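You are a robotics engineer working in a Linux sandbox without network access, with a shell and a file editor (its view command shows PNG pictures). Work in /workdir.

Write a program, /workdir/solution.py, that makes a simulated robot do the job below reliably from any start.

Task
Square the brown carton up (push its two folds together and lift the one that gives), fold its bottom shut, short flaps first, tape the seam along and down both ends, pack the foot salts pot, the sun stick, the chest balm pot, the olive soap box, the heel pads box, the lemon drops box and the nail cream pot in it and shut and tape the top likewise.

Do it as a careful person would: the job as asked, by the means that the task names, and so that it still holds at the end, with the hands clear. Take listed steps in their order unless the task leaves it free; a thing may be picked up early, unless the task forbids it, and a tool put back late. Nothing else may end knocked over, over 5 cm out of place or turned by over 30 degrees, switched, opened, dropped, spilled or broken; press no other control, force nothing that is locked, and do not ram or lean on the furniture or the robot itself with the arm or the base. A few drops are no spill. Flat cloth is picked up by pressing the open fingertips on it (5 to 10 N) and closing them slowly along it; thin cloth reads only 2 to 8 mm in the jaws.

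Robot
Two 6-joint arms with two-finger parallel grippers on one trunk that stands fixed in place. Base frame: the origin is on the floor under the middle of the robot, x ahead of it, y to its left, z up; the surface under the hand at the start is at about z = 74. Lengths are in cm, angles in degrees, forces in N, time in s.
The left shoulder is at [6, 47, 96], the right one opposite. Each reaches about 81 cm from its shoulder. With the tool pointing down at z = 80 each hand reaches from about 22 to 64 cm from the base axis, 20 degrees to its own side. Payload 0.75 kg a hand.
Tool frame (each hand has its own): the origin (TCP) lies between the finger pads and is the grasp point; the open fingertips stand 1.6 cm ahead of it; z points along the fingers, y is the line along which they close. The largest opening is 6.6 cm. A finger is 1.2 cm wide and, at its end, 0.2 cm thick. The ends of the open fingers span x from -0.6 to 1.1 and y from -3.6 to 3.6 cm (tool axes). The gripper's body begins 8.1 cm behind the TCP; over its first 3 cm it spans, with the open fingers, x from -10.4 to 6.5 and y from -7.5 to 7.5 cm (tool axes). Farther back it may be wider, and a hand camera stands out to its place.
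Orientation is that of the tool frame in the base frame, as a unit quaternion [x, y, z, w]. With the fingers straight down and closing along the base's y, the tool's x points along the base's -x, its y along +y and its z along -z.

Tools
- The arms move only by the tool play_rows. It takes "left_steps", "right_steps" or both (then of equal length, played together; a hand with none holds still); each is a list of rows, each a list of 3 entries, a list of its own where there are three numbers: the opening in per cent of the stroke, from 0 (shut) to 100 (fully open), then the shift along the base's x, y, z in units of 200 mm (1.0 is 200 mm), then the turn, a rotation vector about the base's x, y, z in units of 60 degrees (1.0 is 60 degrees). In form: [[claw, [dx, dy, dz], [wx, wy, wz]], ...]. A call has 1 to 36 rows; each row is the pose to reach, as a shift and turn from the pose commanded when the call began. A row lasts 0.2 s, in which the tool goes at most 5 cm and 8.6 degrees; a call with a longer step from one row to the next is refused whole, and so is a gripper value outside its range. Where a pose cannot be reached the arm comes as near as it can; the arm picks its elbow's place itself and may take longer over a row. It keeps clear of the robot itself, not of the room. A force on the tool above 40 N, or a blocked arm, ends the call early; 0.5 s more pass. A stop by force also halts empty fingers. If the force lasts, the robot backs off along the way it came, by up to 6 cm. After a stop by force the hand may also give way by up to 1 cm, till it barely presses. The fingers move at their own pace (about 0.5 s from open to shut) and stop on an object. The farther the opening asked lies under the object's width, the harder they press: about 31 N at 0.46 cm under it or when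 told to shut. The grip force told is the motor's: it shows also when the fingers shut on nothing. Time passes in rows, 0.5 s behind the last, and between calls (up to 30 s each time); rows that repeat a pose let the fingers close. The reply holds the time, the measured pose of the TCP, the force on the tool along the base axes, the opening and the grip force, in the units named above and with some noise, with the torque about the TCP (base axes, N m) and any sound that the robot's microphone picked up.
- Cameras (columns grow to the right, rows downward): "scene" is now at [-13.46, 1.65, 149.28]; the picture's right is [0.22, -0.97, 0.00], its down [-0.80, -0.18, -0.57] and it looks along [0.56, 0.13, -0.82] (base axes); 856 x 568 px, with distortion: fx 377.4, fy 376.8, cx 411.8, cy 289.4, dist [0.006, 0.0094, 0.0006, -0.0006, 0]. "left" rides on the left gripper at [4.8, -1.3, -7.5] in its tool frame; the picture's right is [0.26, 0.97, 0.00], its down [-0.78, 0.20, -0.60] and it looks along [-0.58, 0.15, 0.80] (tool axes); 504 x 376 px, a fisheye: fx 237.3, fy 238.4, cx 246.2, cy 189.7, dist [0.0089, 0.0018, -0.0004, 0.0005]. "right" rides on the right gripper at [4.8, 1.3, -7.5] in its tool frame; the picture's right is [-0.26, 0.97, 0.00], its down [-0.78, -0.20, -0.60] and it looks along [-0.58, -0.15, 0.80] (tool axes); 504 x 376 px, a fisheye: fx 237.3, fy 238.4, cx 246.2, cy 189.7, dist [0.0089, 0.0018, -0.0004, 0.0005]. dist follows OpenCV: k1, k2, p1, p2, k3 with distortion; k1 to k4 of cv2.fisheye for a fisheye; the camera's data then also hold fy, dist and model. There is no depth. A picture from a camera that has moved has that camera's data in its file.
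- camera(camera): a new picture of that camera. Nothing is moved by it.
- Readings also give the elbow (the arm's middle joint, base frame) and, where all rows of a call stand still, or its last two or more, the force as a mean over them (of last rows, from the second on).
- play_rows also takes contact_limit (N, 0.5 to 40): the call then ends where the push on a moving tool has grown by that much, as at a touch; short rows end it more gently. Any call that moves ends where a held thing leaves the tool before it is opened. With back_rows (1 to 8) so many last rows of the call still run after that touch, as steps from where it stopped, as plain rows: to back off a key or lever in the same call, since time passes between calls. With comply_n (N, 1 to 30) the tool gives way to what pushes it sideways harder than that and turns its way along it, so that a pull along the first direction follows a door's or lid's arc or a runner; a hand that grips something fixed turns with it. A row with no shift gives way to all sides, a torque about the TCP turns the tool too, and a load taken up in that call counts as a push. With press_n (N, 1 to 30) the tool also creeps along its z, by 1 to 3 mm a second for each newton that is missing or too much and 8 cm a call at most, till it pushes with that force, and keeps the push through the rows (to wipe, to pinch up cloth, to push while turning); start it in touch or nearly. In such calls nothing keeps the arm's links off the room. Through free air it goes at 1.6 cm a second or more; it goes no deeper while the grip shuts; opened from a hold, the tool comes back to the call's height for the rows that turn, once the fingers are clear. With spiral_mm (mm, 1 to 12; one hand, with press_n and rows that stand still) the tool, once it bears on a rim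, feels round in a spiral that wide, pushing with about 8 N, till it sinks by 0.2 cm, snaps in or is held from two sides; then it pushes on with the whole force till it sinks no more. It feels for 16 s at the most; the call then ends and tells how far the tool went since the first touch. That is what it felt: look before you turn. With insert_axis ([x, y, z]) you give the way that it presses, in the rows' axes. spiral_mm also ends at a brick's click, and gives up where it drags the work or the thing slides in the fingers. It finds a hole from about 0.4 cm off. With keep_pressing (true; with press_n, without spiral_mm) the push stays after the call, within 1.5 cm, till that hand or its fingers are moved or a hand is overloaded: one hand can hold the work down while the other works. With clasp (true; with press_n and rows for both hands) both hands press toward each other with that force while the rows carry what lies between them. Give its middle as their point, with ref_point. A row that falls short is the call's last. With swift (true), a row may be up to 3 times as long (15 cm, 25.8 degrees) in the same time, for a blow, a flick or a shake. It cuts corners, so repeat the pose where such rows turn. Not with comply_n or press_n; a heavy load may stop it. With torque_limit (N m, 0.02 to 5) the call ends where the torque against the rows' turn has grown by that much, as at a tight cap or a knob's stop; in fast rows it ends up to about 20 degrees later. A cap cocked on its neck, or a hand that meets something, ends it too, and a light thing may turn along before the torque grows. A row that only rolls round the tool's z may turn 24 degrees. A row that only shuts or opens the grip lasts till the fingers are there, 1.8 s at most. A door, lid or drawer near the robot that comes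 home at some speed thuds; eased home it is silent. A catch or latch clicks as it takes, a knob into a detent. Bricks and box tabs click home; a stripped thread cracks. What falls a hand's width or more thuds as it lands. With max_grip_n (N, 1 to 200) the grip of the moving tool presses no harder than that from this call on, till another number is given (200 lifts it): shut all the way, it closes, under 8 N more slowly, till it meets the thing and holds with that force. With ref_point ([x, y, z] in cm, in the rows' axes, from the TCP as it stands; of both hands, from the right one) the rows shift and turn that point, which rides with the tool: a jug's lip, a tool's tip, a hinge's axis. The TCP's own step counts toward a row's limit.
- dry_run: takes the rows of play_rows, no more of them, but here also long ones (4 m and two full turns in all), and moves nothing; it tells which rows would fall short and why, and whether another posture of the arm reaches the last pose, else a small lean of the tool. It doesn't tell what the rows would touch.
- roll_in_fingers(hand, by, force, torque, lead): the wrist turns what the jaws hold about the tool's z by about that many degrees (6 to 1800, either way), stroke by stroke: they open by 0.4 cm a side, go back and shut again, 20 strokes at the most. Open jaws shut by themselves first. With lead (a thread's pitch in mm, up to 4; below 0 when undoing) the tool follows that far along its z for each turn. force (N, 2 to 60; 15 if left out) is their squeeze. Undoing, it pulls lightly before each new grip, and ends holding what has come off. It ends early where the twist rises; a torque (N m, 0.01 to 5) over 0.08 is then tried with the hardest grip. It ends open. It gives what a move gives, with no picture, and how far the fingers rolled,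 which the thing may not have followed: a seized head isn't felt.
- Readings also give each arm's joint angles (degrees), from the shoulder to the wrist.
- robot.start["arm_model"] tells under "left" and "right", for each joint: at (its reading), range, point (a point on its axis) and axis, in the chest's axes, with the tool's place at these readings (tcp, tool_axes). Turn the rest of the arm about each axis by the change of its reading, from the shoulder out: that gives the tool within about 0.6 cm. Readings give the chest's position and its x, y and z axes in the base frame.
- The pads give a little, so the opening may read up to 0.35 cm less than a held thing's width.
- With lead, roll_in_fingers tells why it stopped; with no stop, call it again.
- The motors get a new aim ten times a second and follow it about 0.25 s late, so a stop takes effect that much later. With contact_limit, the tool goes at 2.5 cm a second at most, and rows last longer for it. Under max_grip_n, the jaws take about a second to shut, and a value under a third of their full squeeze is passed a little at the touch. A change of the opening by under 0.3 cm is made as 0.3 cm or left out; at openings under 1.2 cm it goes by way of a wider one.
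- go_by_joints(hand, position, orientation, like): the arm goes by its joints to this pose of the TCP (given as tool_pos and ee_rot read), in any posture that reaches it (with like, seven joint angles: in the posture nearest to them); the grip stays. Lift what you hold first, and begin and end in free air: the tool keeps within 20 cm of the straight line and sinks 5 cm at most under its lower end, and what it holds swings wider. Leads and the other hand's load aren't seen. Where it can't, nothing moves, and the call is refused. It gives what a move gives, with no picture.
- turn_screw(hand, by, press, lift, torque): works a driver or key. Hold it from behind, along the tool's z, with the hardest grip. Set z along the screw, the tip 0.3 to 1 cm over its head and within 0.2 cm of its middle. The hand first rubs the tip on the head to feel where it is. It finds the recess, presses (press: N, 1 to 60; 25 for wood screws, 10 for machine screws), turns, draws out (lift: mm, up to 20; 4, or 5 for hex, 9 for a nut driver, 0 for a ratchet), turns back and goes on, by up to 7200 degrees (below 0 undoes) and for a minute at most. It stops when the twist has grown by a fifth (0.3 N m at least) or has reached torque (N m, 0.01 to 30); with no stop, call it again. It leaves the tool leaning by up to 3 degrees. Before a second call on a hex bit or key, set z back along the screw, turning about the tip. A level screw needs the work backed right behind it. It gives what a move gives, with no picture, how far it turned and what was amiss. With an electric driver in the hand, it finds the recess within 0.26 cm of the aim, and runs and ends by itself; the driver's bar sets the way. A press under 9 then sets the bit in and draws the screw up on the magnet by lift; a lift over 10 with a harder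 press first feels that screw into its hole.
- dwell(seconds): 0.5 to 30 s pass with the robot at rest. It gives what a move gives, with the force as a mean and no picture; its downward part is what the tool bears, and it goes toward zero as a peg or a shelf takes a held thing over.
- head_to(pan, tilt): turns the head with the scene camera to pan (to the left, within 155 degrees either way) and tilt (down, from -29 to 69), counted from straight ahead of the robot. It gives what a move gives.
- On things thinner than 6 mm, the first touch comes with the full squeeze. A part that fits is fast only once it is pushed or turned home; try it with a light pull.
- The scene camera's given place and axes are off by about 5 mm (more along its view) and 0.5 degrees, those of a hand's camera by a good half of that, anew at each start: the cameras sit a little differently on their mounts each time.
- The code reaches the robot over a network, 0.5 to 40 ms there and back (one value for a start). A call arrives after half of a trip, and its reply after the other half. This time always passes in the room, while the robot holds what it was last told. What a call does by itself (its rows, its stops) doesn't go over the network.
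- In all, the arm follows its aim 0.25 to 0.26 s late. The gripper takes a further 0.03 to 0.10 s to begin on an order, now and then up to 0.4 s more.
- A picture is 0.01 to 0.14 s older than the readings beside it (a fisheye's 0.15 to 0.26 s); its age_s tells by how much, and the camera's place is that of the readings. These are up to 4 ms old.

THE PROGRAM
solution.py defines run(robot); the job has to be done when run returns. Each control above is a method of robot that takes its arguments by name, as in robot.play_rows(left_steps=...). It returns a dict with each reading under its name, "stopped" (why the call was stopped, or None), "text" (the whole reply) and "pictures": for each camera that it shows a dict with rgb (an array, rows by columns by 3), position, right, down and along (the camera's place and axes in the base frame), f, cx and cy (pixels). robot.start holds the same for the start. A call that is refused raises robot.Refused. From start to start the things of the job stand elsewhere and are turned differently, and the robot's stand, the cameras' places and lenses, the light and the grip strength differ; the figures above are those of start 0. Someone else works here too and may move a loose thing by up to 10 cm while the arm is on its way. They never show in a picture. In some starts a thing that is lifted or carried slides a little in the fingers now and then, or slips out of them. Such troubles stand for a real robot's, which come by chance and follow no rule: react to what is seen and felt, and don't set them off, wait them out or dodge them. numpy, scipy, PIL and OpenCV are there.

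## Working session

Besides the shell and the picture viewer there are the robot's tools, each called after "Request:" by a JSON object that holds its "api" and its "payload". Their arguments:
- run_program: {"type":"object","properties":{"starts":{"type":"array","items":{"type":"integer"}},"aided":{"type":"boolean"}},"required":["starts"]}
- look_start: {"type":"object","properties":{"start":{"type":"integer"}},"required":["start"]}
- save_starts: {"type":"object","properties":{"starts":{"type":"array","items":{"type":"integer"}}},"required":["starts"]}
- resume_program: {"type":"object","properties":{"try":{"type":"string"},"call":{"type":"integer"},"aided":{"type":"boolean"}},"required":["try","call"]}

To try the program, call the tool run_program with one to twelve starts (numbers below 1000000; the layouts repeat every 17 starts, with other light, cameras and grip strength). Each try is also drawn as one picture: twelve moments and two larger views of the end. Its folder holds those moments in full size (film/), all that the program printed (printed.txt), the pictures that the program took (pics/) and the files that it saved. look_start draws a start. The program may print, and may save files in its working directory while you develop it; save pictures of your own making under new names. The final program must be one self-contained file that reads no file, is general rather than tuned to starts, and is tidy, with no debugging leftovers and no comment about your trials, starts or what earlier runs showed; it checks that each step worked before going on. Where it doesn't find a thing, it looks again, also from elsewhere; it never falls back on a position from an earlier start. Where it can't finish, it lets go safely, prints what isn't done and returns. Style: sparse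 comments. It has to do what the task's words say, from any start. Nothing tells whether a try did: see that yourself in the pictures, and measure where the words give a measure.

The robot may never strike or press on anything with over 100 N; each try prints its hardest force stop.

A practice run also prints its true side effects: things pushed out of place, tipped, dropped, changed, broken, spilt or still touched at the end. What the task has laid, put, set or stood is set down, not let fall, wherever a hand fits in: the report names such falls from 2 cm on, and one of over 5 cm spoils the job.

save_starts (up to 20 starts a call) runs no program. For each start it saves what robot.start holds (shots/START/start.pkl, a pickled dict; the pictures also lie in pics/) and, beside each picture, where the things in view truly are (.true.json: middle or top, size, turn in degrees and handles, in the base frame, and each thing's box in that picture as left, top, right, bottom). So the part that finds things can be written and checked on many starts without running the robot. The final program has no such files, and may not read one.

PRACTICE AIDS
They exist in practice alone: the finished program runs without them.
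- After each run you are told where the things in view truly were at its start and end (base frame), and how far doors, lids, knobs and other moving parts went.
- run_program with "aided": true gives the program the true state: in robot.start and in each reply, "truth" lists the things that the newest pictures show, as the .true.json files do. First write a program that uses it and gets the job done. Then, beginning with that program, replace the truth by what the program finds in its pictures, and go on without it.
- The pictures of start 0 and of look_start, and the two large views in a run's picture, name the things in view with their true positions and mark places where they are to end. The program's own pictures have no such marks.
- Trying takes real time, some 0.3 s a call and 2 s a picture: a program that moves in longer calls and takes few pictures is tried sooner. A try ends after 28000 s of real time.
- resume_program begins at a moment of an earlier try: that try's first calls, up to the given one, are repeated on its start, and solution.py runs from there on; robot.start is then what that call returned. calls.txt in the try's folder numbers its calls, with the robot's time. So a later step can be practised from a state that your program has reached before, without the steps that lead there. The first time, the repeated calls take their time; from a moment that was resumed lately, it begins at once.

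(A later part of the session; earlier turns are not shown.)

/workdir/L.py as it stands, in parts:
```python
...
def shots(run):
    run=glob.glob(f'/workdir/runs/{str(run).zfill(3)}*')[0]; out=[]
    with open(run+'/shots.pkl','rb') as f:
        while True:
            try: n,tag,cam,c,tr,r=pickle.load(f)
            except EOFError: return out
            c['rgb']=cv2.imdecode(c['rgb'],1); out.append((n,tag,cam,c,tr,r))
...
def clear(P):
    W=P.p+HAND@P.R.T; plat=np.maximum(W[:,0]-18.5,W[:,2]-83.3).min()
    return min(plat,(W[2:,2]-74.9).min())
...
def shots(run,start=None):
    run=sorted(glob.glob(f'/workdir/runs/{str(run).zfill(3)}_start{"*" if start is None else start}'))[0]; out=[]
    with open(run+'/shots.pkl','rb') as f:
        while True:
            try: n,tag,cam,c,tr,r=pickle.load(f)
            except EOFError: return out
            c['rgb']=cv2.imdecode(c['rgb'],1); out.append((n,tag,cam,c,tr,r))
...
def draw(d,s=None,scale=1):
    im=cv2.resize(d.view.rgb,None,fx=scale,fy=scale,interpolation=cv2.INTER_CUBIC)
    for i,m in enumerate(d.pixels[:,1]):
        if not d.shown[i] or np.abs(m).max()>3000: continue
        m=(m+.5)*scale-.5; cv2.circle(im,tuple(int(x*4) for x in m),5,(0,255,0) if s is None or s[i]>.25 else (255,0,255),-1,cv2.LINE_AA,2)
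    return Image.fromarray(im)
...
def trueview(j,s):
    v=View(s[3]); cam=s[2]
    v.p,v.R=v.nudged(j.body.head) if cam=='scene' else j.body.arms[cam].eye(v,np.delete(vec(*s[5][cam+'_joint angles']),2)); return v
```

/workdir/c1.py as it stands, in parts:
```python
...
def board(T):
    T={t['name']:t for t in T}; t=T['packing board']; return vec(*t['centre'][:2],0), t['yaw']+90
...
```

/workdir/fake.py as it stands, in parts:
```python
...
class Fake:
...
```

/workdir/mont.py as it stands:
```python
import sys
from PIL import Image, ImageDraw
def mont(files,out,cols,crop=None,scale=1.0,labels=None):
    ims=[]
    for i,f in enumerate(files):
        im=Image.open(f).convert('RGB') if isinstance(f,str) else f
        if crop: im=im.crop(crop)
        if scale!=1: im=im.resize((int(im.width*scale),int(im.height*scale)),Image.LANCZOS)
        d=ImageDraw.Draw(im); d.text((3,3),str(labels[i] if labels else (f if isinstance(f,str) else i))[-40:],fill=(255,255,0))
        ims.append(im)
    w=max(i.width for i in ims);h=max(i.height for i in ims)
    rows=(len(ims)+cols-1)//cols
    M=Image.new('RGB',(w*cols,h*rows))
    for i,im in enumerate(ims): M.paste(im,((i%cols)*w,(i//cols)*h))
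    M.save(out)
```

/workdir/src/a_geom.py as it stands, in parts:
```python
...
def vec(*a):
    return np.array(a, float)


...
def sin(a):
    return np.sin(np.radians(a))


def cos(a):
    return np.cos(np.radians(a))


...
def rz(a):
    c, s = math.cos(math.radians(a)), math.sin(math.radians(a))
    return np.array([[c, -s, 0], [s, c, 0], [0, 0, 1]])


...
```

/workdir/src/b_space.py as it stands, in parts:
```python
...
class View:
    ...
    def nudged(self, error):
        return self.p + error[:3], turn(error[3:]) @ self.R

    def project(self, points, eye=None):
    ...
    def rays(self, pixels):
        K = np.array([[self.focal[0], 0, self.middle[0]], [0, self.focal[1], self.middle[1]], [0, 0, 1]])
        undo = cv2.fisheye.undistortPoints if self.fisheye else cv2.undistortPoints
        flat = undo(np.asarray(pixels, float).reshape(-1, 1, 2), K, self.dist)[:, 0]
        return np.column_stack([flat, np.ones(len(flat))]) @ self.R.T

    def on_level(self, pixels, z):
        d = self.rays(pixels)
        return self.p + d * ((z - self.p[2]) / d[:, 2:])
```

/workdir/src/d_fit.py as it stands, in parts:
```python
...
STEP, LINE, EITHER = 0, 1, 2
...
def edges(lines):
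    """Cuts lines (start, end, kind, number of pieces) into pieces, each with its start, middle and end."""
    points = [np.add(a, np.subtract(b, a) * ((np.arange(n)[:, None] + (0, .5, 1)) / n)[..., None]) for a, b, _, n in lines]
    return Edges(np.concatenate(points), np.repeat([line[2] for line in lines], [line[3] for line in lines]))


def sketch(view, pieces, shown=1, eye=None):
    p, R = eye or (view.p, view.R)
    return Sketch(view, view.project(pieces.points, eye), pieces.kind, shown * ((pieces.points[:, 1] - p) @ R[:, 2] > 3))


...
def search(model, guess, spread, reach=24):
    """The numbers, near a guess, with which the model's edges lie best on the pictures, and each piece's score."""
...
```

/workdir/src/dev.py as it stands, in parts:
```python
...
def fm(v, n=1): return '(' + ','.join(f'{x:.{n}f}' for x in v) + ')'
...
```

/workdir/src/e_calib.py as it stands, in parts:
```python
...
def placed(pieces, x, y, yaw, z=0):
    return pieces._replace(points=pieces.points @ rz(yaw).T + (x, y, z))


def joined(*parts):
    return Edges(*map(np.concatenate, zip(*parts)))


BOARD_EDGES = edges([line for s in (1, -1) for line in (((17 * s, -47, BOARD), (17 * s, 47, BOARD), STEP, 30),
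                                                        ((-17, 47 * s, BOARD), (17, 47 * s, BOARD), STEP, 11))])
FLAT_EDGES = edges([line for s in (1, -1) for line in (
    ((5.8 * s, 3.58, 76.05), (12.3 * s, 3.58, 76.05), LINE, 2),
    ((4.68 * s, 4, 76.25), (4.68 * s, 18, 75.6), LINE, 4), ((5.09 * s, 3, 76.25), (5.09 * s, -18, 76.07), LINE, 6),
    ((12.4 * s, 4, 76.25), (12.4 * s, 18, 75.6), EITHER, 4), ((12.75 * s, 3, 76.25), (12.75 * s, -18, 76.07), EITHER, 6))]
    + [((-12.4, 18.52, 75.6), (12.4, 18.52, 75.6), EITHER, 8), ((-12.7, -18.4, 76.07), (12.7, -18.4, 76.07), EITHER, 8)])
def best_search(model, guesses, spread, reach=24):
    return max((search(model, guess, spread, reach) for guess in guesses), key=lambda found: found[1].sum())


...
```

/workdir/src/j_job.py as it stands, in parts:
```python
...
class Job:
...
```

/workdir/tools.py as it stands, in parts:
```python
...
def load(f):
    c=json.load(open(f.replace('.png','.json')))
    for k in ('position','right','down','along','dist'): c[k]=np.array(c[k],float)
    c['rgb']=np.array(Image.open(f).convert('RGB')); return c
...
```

View /workdir/v/a.png

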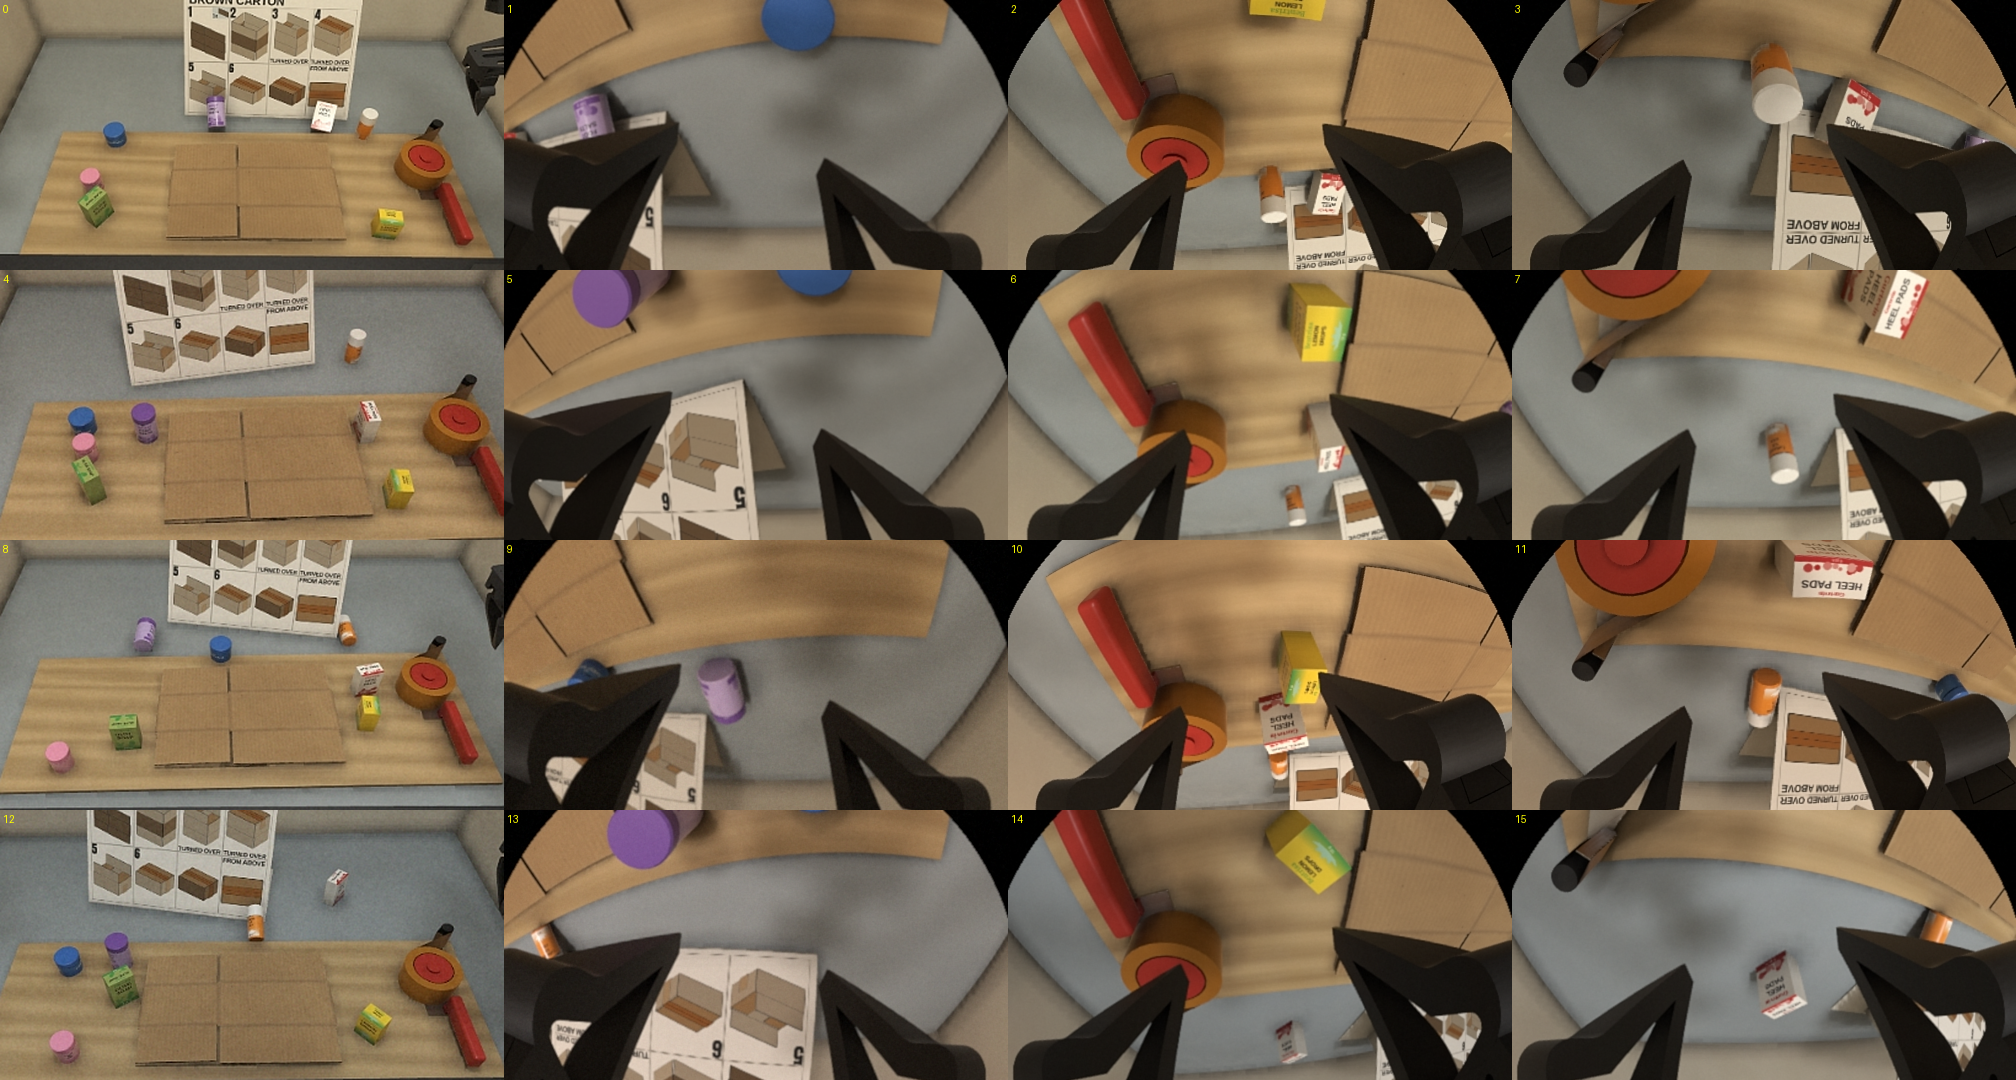

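```bash
cd /workdir && cat >> L.py <<'E'
import json
def truth(st):
    T={}
    for f in sorted(glob.glob(f'/workdir/shots/{st%17}/pics/*.true.json')):
        for t in json.load(open(f))['things']: T[t['name']]=t
    return T
def calibrated(st):
    from fake import Fake
    j=Job(Fake()); b=j.body; j.board,j.flat,b.head,A=pickle.load(open(f'/workdir/runs/063_start{st}/cal.pkl','rb'))
    for h,(o,m) in A.items(): b.arms[h].offset,b.arms[h].mount=o,m
    return j
E
python -c "
from L import *
for st in range(17):
    for n,t in truth(st).items():
        if t.get('tilt',0)>2 and 'carton' not in n: print(st,{k:v for k,v in t.items() if k not in ('box','size')})
print(set(n for st in range(17) for n in truth(st) if 'carton' not in n))
for st in (2,10,7):
    j=calibrated(st); S=shots(63,st); E=joined(placed(BOARD_EDGES,*j.board),placed(FLAT_EDGES,*j.flat))
    for s in S[8:15]+S[18:]:
        v=trueview(j,s); x,sc=search(lambda x:[sketch(v,E,eye=v.nudged(x))],np.zeros(6),vec(.4,.4,.4,.8,.8,.8),10); print(st,s[2],x,int(sc.sum()))
ims=[]
for st in (2,10,13,16):
    j=calibrated(st); S=shots(63,st)
    for i in (17,20): ims.append(Image.fromarray(S[i][3]['rgb']))
mont(ims,'v/a.png',4)
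"
```

```text
0 {'name': 'sun stick', 'centre': [66.0, -32.1, 75.7], 'yaw': -95.0, 'tilt': 89, 'foot_top_z': [73.1, 78.3]}
2 {'name': 'foot salts pot', 'centre': [58.5, 2.2, 77.9], 'yaw': 83.0, 'tilt': 55, 'foot_top_z': [73.3, 82.5]}
2 {'name': 'heel pads box', 'centre': [57.8, -24.8, 77.2], 'yaw': -108.0, 'tilt': 52, 'foot_top_z': [74.0, 80.5]}
4 {'name': 'chest balm pot', 'centre': [60.6, 33.2, 76.8], 'yaw': -178.0, 'tilt': 19, 'foot_top_z': [73.9, 79.6]}
6 {'name': 'sun stick', 'centre': [65.7, -12.4, 75.7], 'yaw': 92.0, 'tilt': 89, 'foot_top_z': [73.4, 78.0]}
9 {'name': 'foot salts pot', 'centre': [65.2, 18.2, 76.2], 'yaw': -88.0, 'tilt': 89, 'foot_top_z': [73.3, 79.1]}
9 {'name': 'sun stick', 'centre': [66.9, -30.4, 75.8], 'yaw': -87.0, 'tilt': 89, 'foot_top_z': [73.2, 78.4]}
10 {'name': 'heel pads box', 'centre': [61.7, -5.1, 76.3], 'yaw': -89.0, 'tilt': 75, 'foot_top_z': [74.0, 78.6]}
11 {'name': 'heel pads box', 'centre': [59.6, -22.9, 75.4], 'yaw': 88.0, 'tilt': 90, 'foot_top_z': [74.0, 76.8]}
13 {'name': 'sun stick', 'centre': [57.5, -7.2, 76.8], 'yaw': -108.0, 'tilt': 71, 'foot_top_z': [73.1, 80.5]}
14 {'name': 'foot salts pot', 'centre': [66.0, 24.2, 76.3], 'yaw': -97.0, 'tilt': 89, 'foot_top_z': [73.0, 79.5]}
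16 {'name': 'foot salts pot', 'centre': [64.9, 20.9, 76.2], 'yaw': 83.0, 'tilt': 89, 'foot_top_z': [73.5, 78.9]}
16 {'name': 'sun stick', 'centre': [65.3, -14.8, 75.7], 'yaw': -92.0, 'tilt': 89, 'foot_top_z': [73.4, 78.0]}
{'nail cream pot', 'sun stick', 'packing board', 'foot salts pot', 'olive soap box', 'chest balm pot', 'heel pads box', 'lemon drops box'}
2 right [ 0.06  0.31  0.19 -0.42  0.03  0.09] 60
2 right [-0.05  0.2   0.02 -0.15 -0.09 -0.02] 48
2 right [-0.15 -0.06  0.01 -0.02 -0.24 -0.02] 58
2 right [-0.18  0.25 -0.12 -0.32 -0.31 -0.16] 39
2 right [-0.06  0.2  -0.06 -0.44 -0.22  0.03] 45
2 right [-0.03  0.15 -0.09 -0.21 -0.1  -0.14] 58
2 right [-0.14  0.15  0.14 -0.22 -0.26 -0.05] 56
2 right [ 0.05 -0.03  0.05 -0.12 -0.43  0.15] 24
2 right [-0.11  0.03  0.12 -0.09 -0.38 -0.02] 26
2 right [-0.04  0.15  0.11 -0.21 -0.25 -0.05] 22
10 right [-0.01 -0.23  0.03  0.04 -0.07  0.04] 69
10 right [-0.01 -0.03 -0.07  0.04 -0.02  0.07] 46
10 right [-0.12 -0.1  -0.13  0.23 -0.18  0.  ] 67
10 right [ 0.14 -0.16 -0.    0.48  0.26  0.14] 54
10 right [ 0.24 -0.06  0.07  0.1   0.38 -0.02] 58
10 right [ 0.22 -0.07  0.13  0.23  0.34 -0.1 ] 60
10 right [ 0.04 -0.15  0.06  0.1  -0.02  0.13] 52
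10 right [-0.06  0.05  0.03  0.01  0.32 -0.11] 27
10 right [-0.03 -0.29 -0.2  -0.02 -0.06  0.15] 21
10 right [-0.01 -0.17  0.01 -0.07  0.04  0.08] 26
7 right [ 0.03  0.12  0.1  -0.13  0.02  0.01] 63
7 right [-0.01  0.33 -0.01 -0.33  0.1  -0.06] 50
7 right [-0.11  0.06 -0.06 -0.08 -0.23 -0.06] 62
7 right [-0.25  0.11 -0.05 -0.1  -0.32  0.15] 52
7 right [-0.07  0.11 -0.1  -0.3  -0.25  0.08] 48
7 right [-0.12  0.19 -0.16 -0.26 -0.23 -0.07] 57
7 right [-0.02  0.25  0.11 -0.38 -0.03 -0.  ] 52
7 right [ 0.04  0.29 -0.06 -0.19 -0.43 -0.31] 27
7 right [ 0.26 -0.01 -0.16  0.25 -0.37  0.17] 27
7 right [ 0.05  0.09  0.12 -0.26 -0.16 -0.13] 27
```

View /workdir/v/a.png

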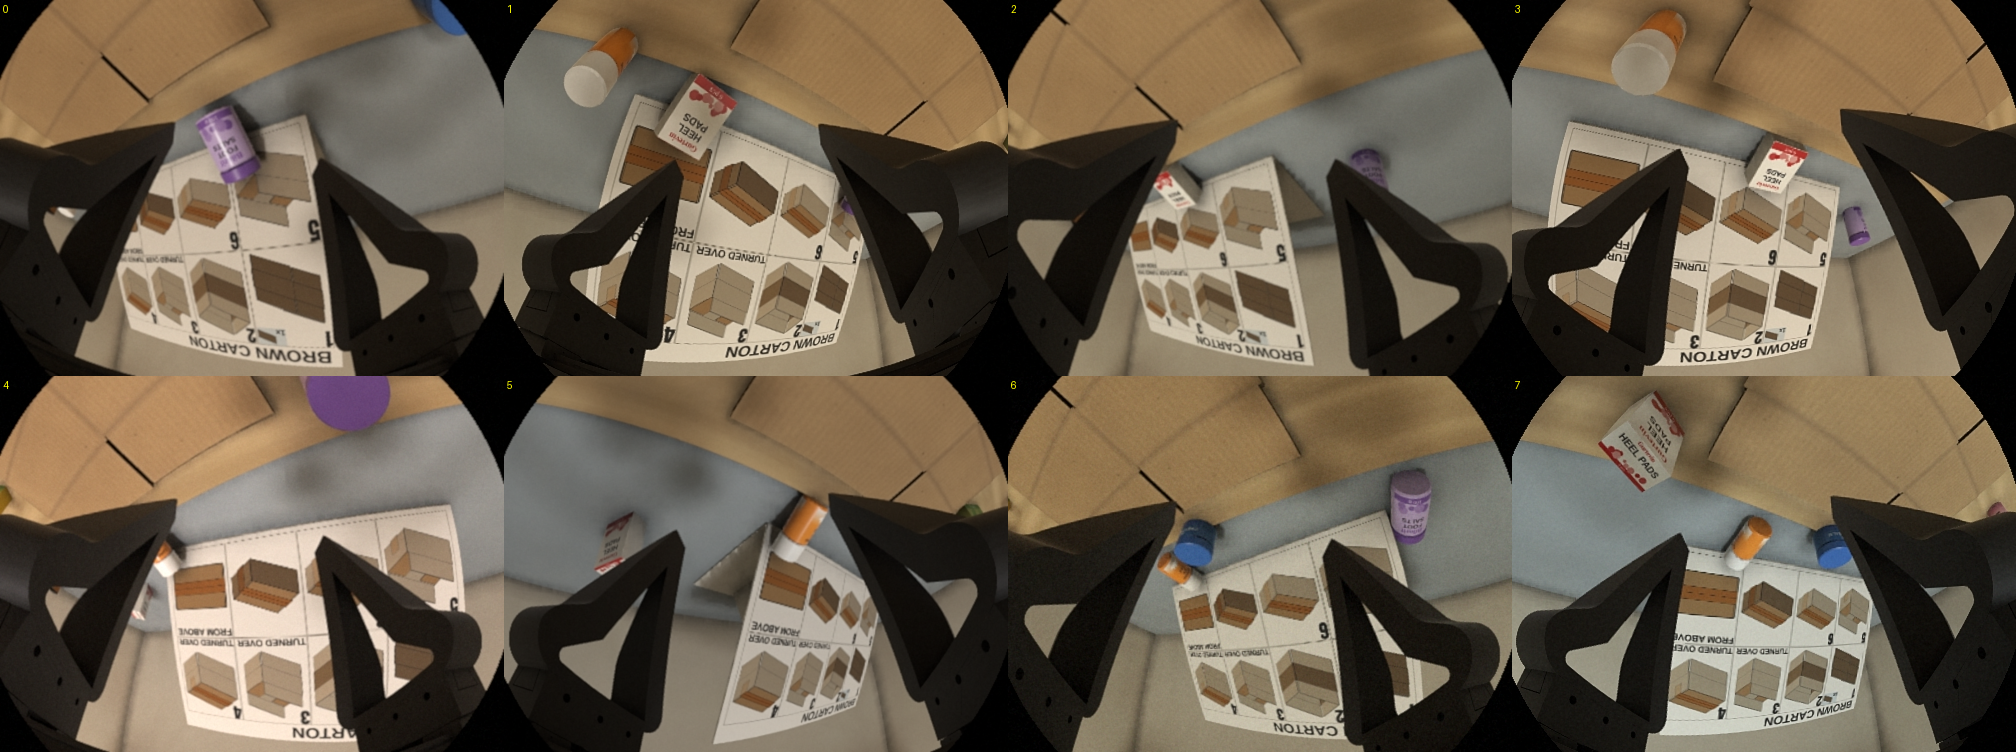

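```bash
cd /workdir && cat > c7.py <<'E'
from L import *
import matplotlib; matplotlib.use('Agg')
E
python c7.py 2>&1 | tail -1; cat > c7.py <<'E'
from L import *
# unrolled colours by height for upright items, relative to the board
rng=np.random.default_rng(0); acc={}; refs=[]
for st in (0,2,3,7,9,10,13,16):
    j=calibrated(st); S=shots(63,st); T=truth(st); tb=T['packing board']; off=lambda p: np.r_[j.board[:2],0]+rz(j.board[2]-(tb['yaw']+90))@(vec(*p)-vec(*tb['centre'][:2],0))
    for s in S:
        v=trueview(j,s)
        def samp(P):
            uv=v.project(P); ok=(uv>2).all(1)&(uv<np.array(v.rgb.shape[1::-1])-3).all(1)&(((P-v.p)@v.R[:,2])>3); uv=uv[ok].round().astype(int); ok=v.clear[uv[:,1],uv[:,0]]>0
            return v.tone[uv[ok,1],uv[ok,0]]
        B=samp(np.c_[rng.uniform(-13,16,600),rng.uniform(20,45,600)*rng.choice([-1,1],600),np.full(600,74.9)]@rz(j.board[2]).T+np.r_[j.board[:2],0])
        if len(B)<40: continue
        ref=np.median(B,0); refs.append((st,s[2],ref))
        acc.setdefault('board',[]).append(B-ref)
        acc.setdefault('carton',[]).append(samp(np.c_[rng.uniform(-12,12,200),rng.uniform(-17,17,200),np.full(200,76)]+np.r_[j.board[:2],0])-ref)
        acc.setdefault('table',[]).append(samp(np.c_[rng.uniform(19,28,200),rng.uniform(28,52,200)*rng.choice([-1,1],200),np.full(200,74)]+np.r_[j.board[:2],0])-ref)
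        for n,t in T.items():
            if 'carton' in n or 'board' in n or t['tilt']>2: continue
            c=off(t['centre']); w,d,h=t['size']; R=rz(t['yaw'])
            if np.linalg.norm(c-v.p)>45 and s[2]!='scene': continue
            acc.setdefault(n+' top',[]).append(samp(c+(rng.uniform(-.3,.3,(40,3))*(w,d,0)+(0,0,h/2))@R.T)-ref)
            for lv in (-.4,-.2,0,.2,.4):
                a=rng.uniform(0,360,60); u=np.c_[cos(a),sin(a),0*a]
                if 'box' in n: m=np.abs(u).max(1)[:,None]; P=u/m*(w/2,d/2,0); N=np.round(u/m*.5001)
                else: P=u*w/2; N=u
                P=c+(P+(0,0,lv*h))@R.T; N=N@R.T; e=v.p-P; ok=(e*N).sum(1)/np.linalg.norm(e,axis=1)>.4
                acc.setdefault(f'{n} {lv}',[]).append(samp(P[ok])-ref)
for n,a in sorted(acc.items()):
    a=np.vstack(a); q=np.percentile(a,[10,50,90],axis=0); print(f'{n:24}',len(a),' | '.join(fm(q[:,i],2) for i in range(3)))
for st in (0,2,3,7,9):
    for cam in ('scene','left','right'):
        a=np.array([r[2] for r in refs if r[:2]==(st,cam)]); print(st,cam,a.mean(0),a.std(0))
E
python c7.py
```

```text
ModuleNotFoundError: No module named 'matplotlib'
board                    46184 (-0.56,0.00,0.14) | (-0.16,0.00,0.37) | (-0.20,0.00,0.35)
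carton                   26392 (-0.12,-0.04,0.06) | (0.04,0.08,0.10) | (-0.01,0.02,0.04)
chest balm pot -0.2      882 (-0.83,-0.71,-0.51) | (-0.84,-0.68,-0.38) | (-0.91,-0.80,-0.64)
chest balm pot -0.4      866 (-0.88,-0.55,-0.31) | (-0.53,-0.24,-0.11) | (-0.69,-0.49,-0.31)
chest balm pot 0         876 (-0.75,-0.49,-0.28) | (-0.84,-0.63,-0.42) | (-0.84,-0.72,-0.61)
chest balm pot 0.2       887 (-0.86,-0.67,-0.51) | (-0.91,-0.80,-0.57) | (-0.95,-0.88,-0.72)
chest balm pot 0.4       903 (-0.68,-0.57,-0.42) | (-1.00,-0.92,-0.75) | (-1.07,-1.02,-0.93)
chest balm pot top       2207 (-0.26,-0.18,-0.11) | (-1.21,-1.16,-1.04) | (-1.15,-1.12,-1.06)
foot salts pot -0.2      513 (-0.37,-0.21,-0.09) | (-0.12,-0.01,0.12) | (-0.88,-0.71,-0.56)
foot salts pot -0.4      505 (-0.68,-0.46,-0.23) | (-0.22,0.01,0.18) | (-0.92,-0.65,-0.26)
foot salts pot 0         538 (-0.28,-0.12,0.01) | (-0.13,-0.02,0.05) | (-0.72,-0.67,-0.58)
foot salts pot 0.2       472 (-0.22,-0.07,0.05) | (-0.09,-0.00,0.08) | (-0.82,-0.70,-0.59)
foot salts pot 0.4       420 (-0.56,-0.42,-0.30) | (0.11,0.27,0.35) | (-1.17,-1.07,-0.85)
foot salts pot top       1258 (-0.21,-0.05,0.06) | (0.22,0.29,0.33) | (-1.29,-1.25,-1.14)
heel pads box -0.2       662 (-0.52,-0.19,0.06) | (-0.20,-0.09,0.52) | (-0.35,-0.25,-0.18)
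heel pads box -0.4       676 (-0.90,-0.52,-0.15) | (-0.20,0.08,0.91) | (-0.37,-0.17,0.00)
heel pads box 0          640 (-0.17,0.04,0.18) | (-0.24,-0.17,-0.10) | (-0.33,-0.27,-0.18)
heel pads box 0.2        651 (-0.18,0.04,0.20) | (-0.24,-0.17,-0.10) | (-0.33,-0.27,-0.18)
heel pads box 0.4        615 (-0.13,0.05,0.24) | (-0.23,-0.13,0.11) | (-0.34,-0.27,-0.19)
heel pads box top        1388 (0.07,0.39,0.58) | (-0.30,-0.21,0.33) | (-0.40,-0.38,-0.35)
lemon drops box -0.2     512 (-0.78,-0.50,-0.33) | (-0.32,-0.08,0.19) | (0.26,0.76,1.07)
lemon drops box -0.4     541 (-0.97,-0.69,-0.38) | (-0.53,-0.26,0.12) | (0.16,0.41,0.90)
lemon drops box 0        501 (-0.69,-0.42,-0.27) | (0.01,0.09,0.22) | (0.72,0.98,1.13)
lemon drops box 0.2      517 (-0.66,-0.45,-0.29) | (0.04,0.09,0.23) | (0.74,0.96,1.16)
lemon drops box 0.4      540 (-0.59,-0.39,-0.23) | (-0.04,0.06,0.21) | (0.79,1.09,1.22)
lemon drops box top      1717 (-0.05,0.14,0.28) | (-0.52,-0.13,-0.06) | (0.19,0.80,1.09)
nail cream pot -0.2      698 (-0.59,-0.33,-0.17) | (0.32,0.43,0.52) | (-0.49,-0.41,-0.20)
nail cream pot -0.4      709 (-0.56,-0.36,-0.19) | (0.06,0.24,0.43) | (-0.37,-0.23,-0.08)
nail cream pot 0         741 (-0.50,-0.23,-0.09) | (0.29,0.37,0.42) | (-0.45,-0.39,-0.20)
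nail cream pot 0.2       737 (-0.45,-0.26,-0.10) | (0.33,0.41,0.50) | (-0.50,-0.42,-0.24)
nail cream pot 0.4       702 (-0.46,-0.19,-0.06) | (0.55,0.63,0.69) | (-0.61,-0.55,-0.36)
nail cream pot top       2147 (0.19,0.30,0.44) | (0.22,0.46,0.51) | (-0.68,-0.66,-0.59)
olive soap box -0.2      793 (-0.73,-0.54,-0.38) | (-0.66,-0.37,-0.27) | (0.28,0.33,0.39)
olive soap box -0.4      743 (-0.94,-0.68,-0.48) | (-0.70,-0.40,-0.18) | (0.13,0.28,0.37)
olive soap box 0         762 (-0.63,-0.41,-0.28) | (-0.40,-0.35,-0.22) | (0.26,0.33,0.38)
olive soap box 0.2       750 (-0.61,-0.44,-0.29) | (-0.40,-0.35,-0.23) | (0.24,0.32,0.37)
olive soap box 0.4       788 (-0.61,-0.43,-0.31) | (-0.55,-0.40,-0.26) | (0.29,0.36,0.42)
olive soap box top       2379 (-0.20,0.01,0.25) | (-0.76,-0.52,-0.43) | (-0.12,0.25,0.33)
sun stick -0.2           276 (-0.58,-0.43,-0.24) | (0.43,0.62,0.73) | (0.27,0.58,0.76)
sun stick -0.4           261 (-0.63,-0.25,-0.05) | (-0.09,0.09,0.67) | (-0.24,-0.06,0.65)
sun stick 0              258 (-0.55,-0.38,-0.21) | (0.50,0.67,0.74) | (0.32,0.69,0.83)
sun stick 0.2            230 (-0.16,0.07,0.29) | (-0.25,-0.07,0.21) | (-0.36,-0.24,-0.03)
sun stick 0.4            268 (0.08,0.20,0.36) | (-0.28,-0.21,-0.16) | (-0.38,-0.32,-0.25)
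sun stick top            654 (0.20,0.55,0.78) | (-0.36,-0.31,-0.26) | (-0.42,-0.40,-0.35)
table                    11501 (-0.09,0.08,0.19) | (-0.41,-0.38,-0.20) | (-0.46,-0.44,-0.39)
0 scene [4.87 0.35 0.5 ] [0. 0. 0.]
0 left [4.86 0.38 0.5 ] [0.08 0.01 0.01]
0 right [4.8  0.26 0.46] [0.07 0.02 0.01]
2 scene [4.9  0.38 0.57] [0. 0. 0.]
2 left [4.86 0.43 0.53] [0.05 0.01 0.01]
2 right [4.85 0.41 0.56] [0.1  0.02 0.01]
3 scene [4.94 0.43 0.52] [0. 0. 0.]
3 left [4.93 0.43 0.52] [0.07 0.01 0.02]
3 right [4.82 0.36 0.5 ] [0.09 0.02 0.01]
7 scene [4.88 0.4  0.51] [0. 0. 0.]
7 left [4.79 0.42 0.52] [0.07 0.02 0.02]
7 right [4.88 0.38 0.52] [0.07 0.02 0.01]
9 scene [4.93 0.35 0.5 ] [0. 0. 0.]
9 left [4.78 0.46 0.55] [0.07 0.02 0.02]
9 right [4.86 0.45 0.55] [0.04 0.02 0.01]
```

```bash
cd /workdir && cat > c8.py <<'E'
from L import *
def card(x,w,h,lean,z0=74):
    top=vec(h*sin(lean),0,z0+h*cos(lean)); bot=vec(0,0,z0); s=w/2*Y
    return placed(edges([(bot-s,bot+s,STEP,12),(top-s,top+s,STEP,12),(bot-s,top-s,STEP,9),(bot+s,top+s,STEP,9)]),*x)
j=calibrated(3); S=shots(63,3); v=trueview(j,S[0])
B=v.on_level(np.array([(790,502),(1045,506)])/2,74); print(B)
for lean in (10,20,30):
    n=vec(cos(lean),0,-sin(lean)); d=v.rays(np.array([(790,307),(1069,311)])/2); print(lean,v.p+d*(((B.mean(0)-v.p)@n)/(d@n))[:,None])
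ims=[]
for st in (3,2,13,10):
    j=calibrated(st); S=shots(63,st); V=[trueview(j,s) for s in S]; v=V[0]
    x,sc=best_search(lambda x:[sketch(v,card(x,36.5,27,20))],[(a,b,0) for a in (62,68,74) for b in range(-20,21,8)],(4,4,8),30)
    U=[v]+V[15:]; g=np.r_[x,36.5,27,20,74]
    y,sc=search(lambda y:[sketch(u,card(y[:3],*y[3:])) for u in U],g,(1,1,2,1,2,5,.3),20); print(st,x,y,sc.sum())
    ims+=[draw(sketch(u,card(y[:3],*y[3:]))).crop((l,t,l+504,t+376)) for u,l,t in ((v,180,40),(V[17],0,0),(V[20],0,0))]
mont(ims,'v/a.png',6,scale=.66)
E
python c8.py
```

```text
[[ 65.81   5.83  74.  ]
 [ 65.84 -36.75  74.  ]]
10 [[ 71.32   5.07 105.17]
 [ 71.32 -32.64 105.17]]
20 [[ 76.22   5.39 102.56]
 [ 76.22 -34.51 102.56]]
30 [[ 80.88   5.69 100.08]
 [ 80.88 -36.29 100.08]]
3 [ 73.92 -19.84   0.91] [ 74.12 -18.91   0.8   35.36  27.46  13.73  73.97] 80.18489415815444
2 [ 66.85 -15.09   2.26] [ 66.02 -13.94   1.82  35.01  27.69  17.43  73.95] 79.74024480050642
13 [71.67  8.25 -8.42] [71.27  8.47 -8.73 36.88 27.05 14.22 74.39] 81.6502539851845
10 [73.78 -6.    2.86] [71.62 -8.2   3.74 36.46 28.16 18.64 74.07] 87.98260240029646
```

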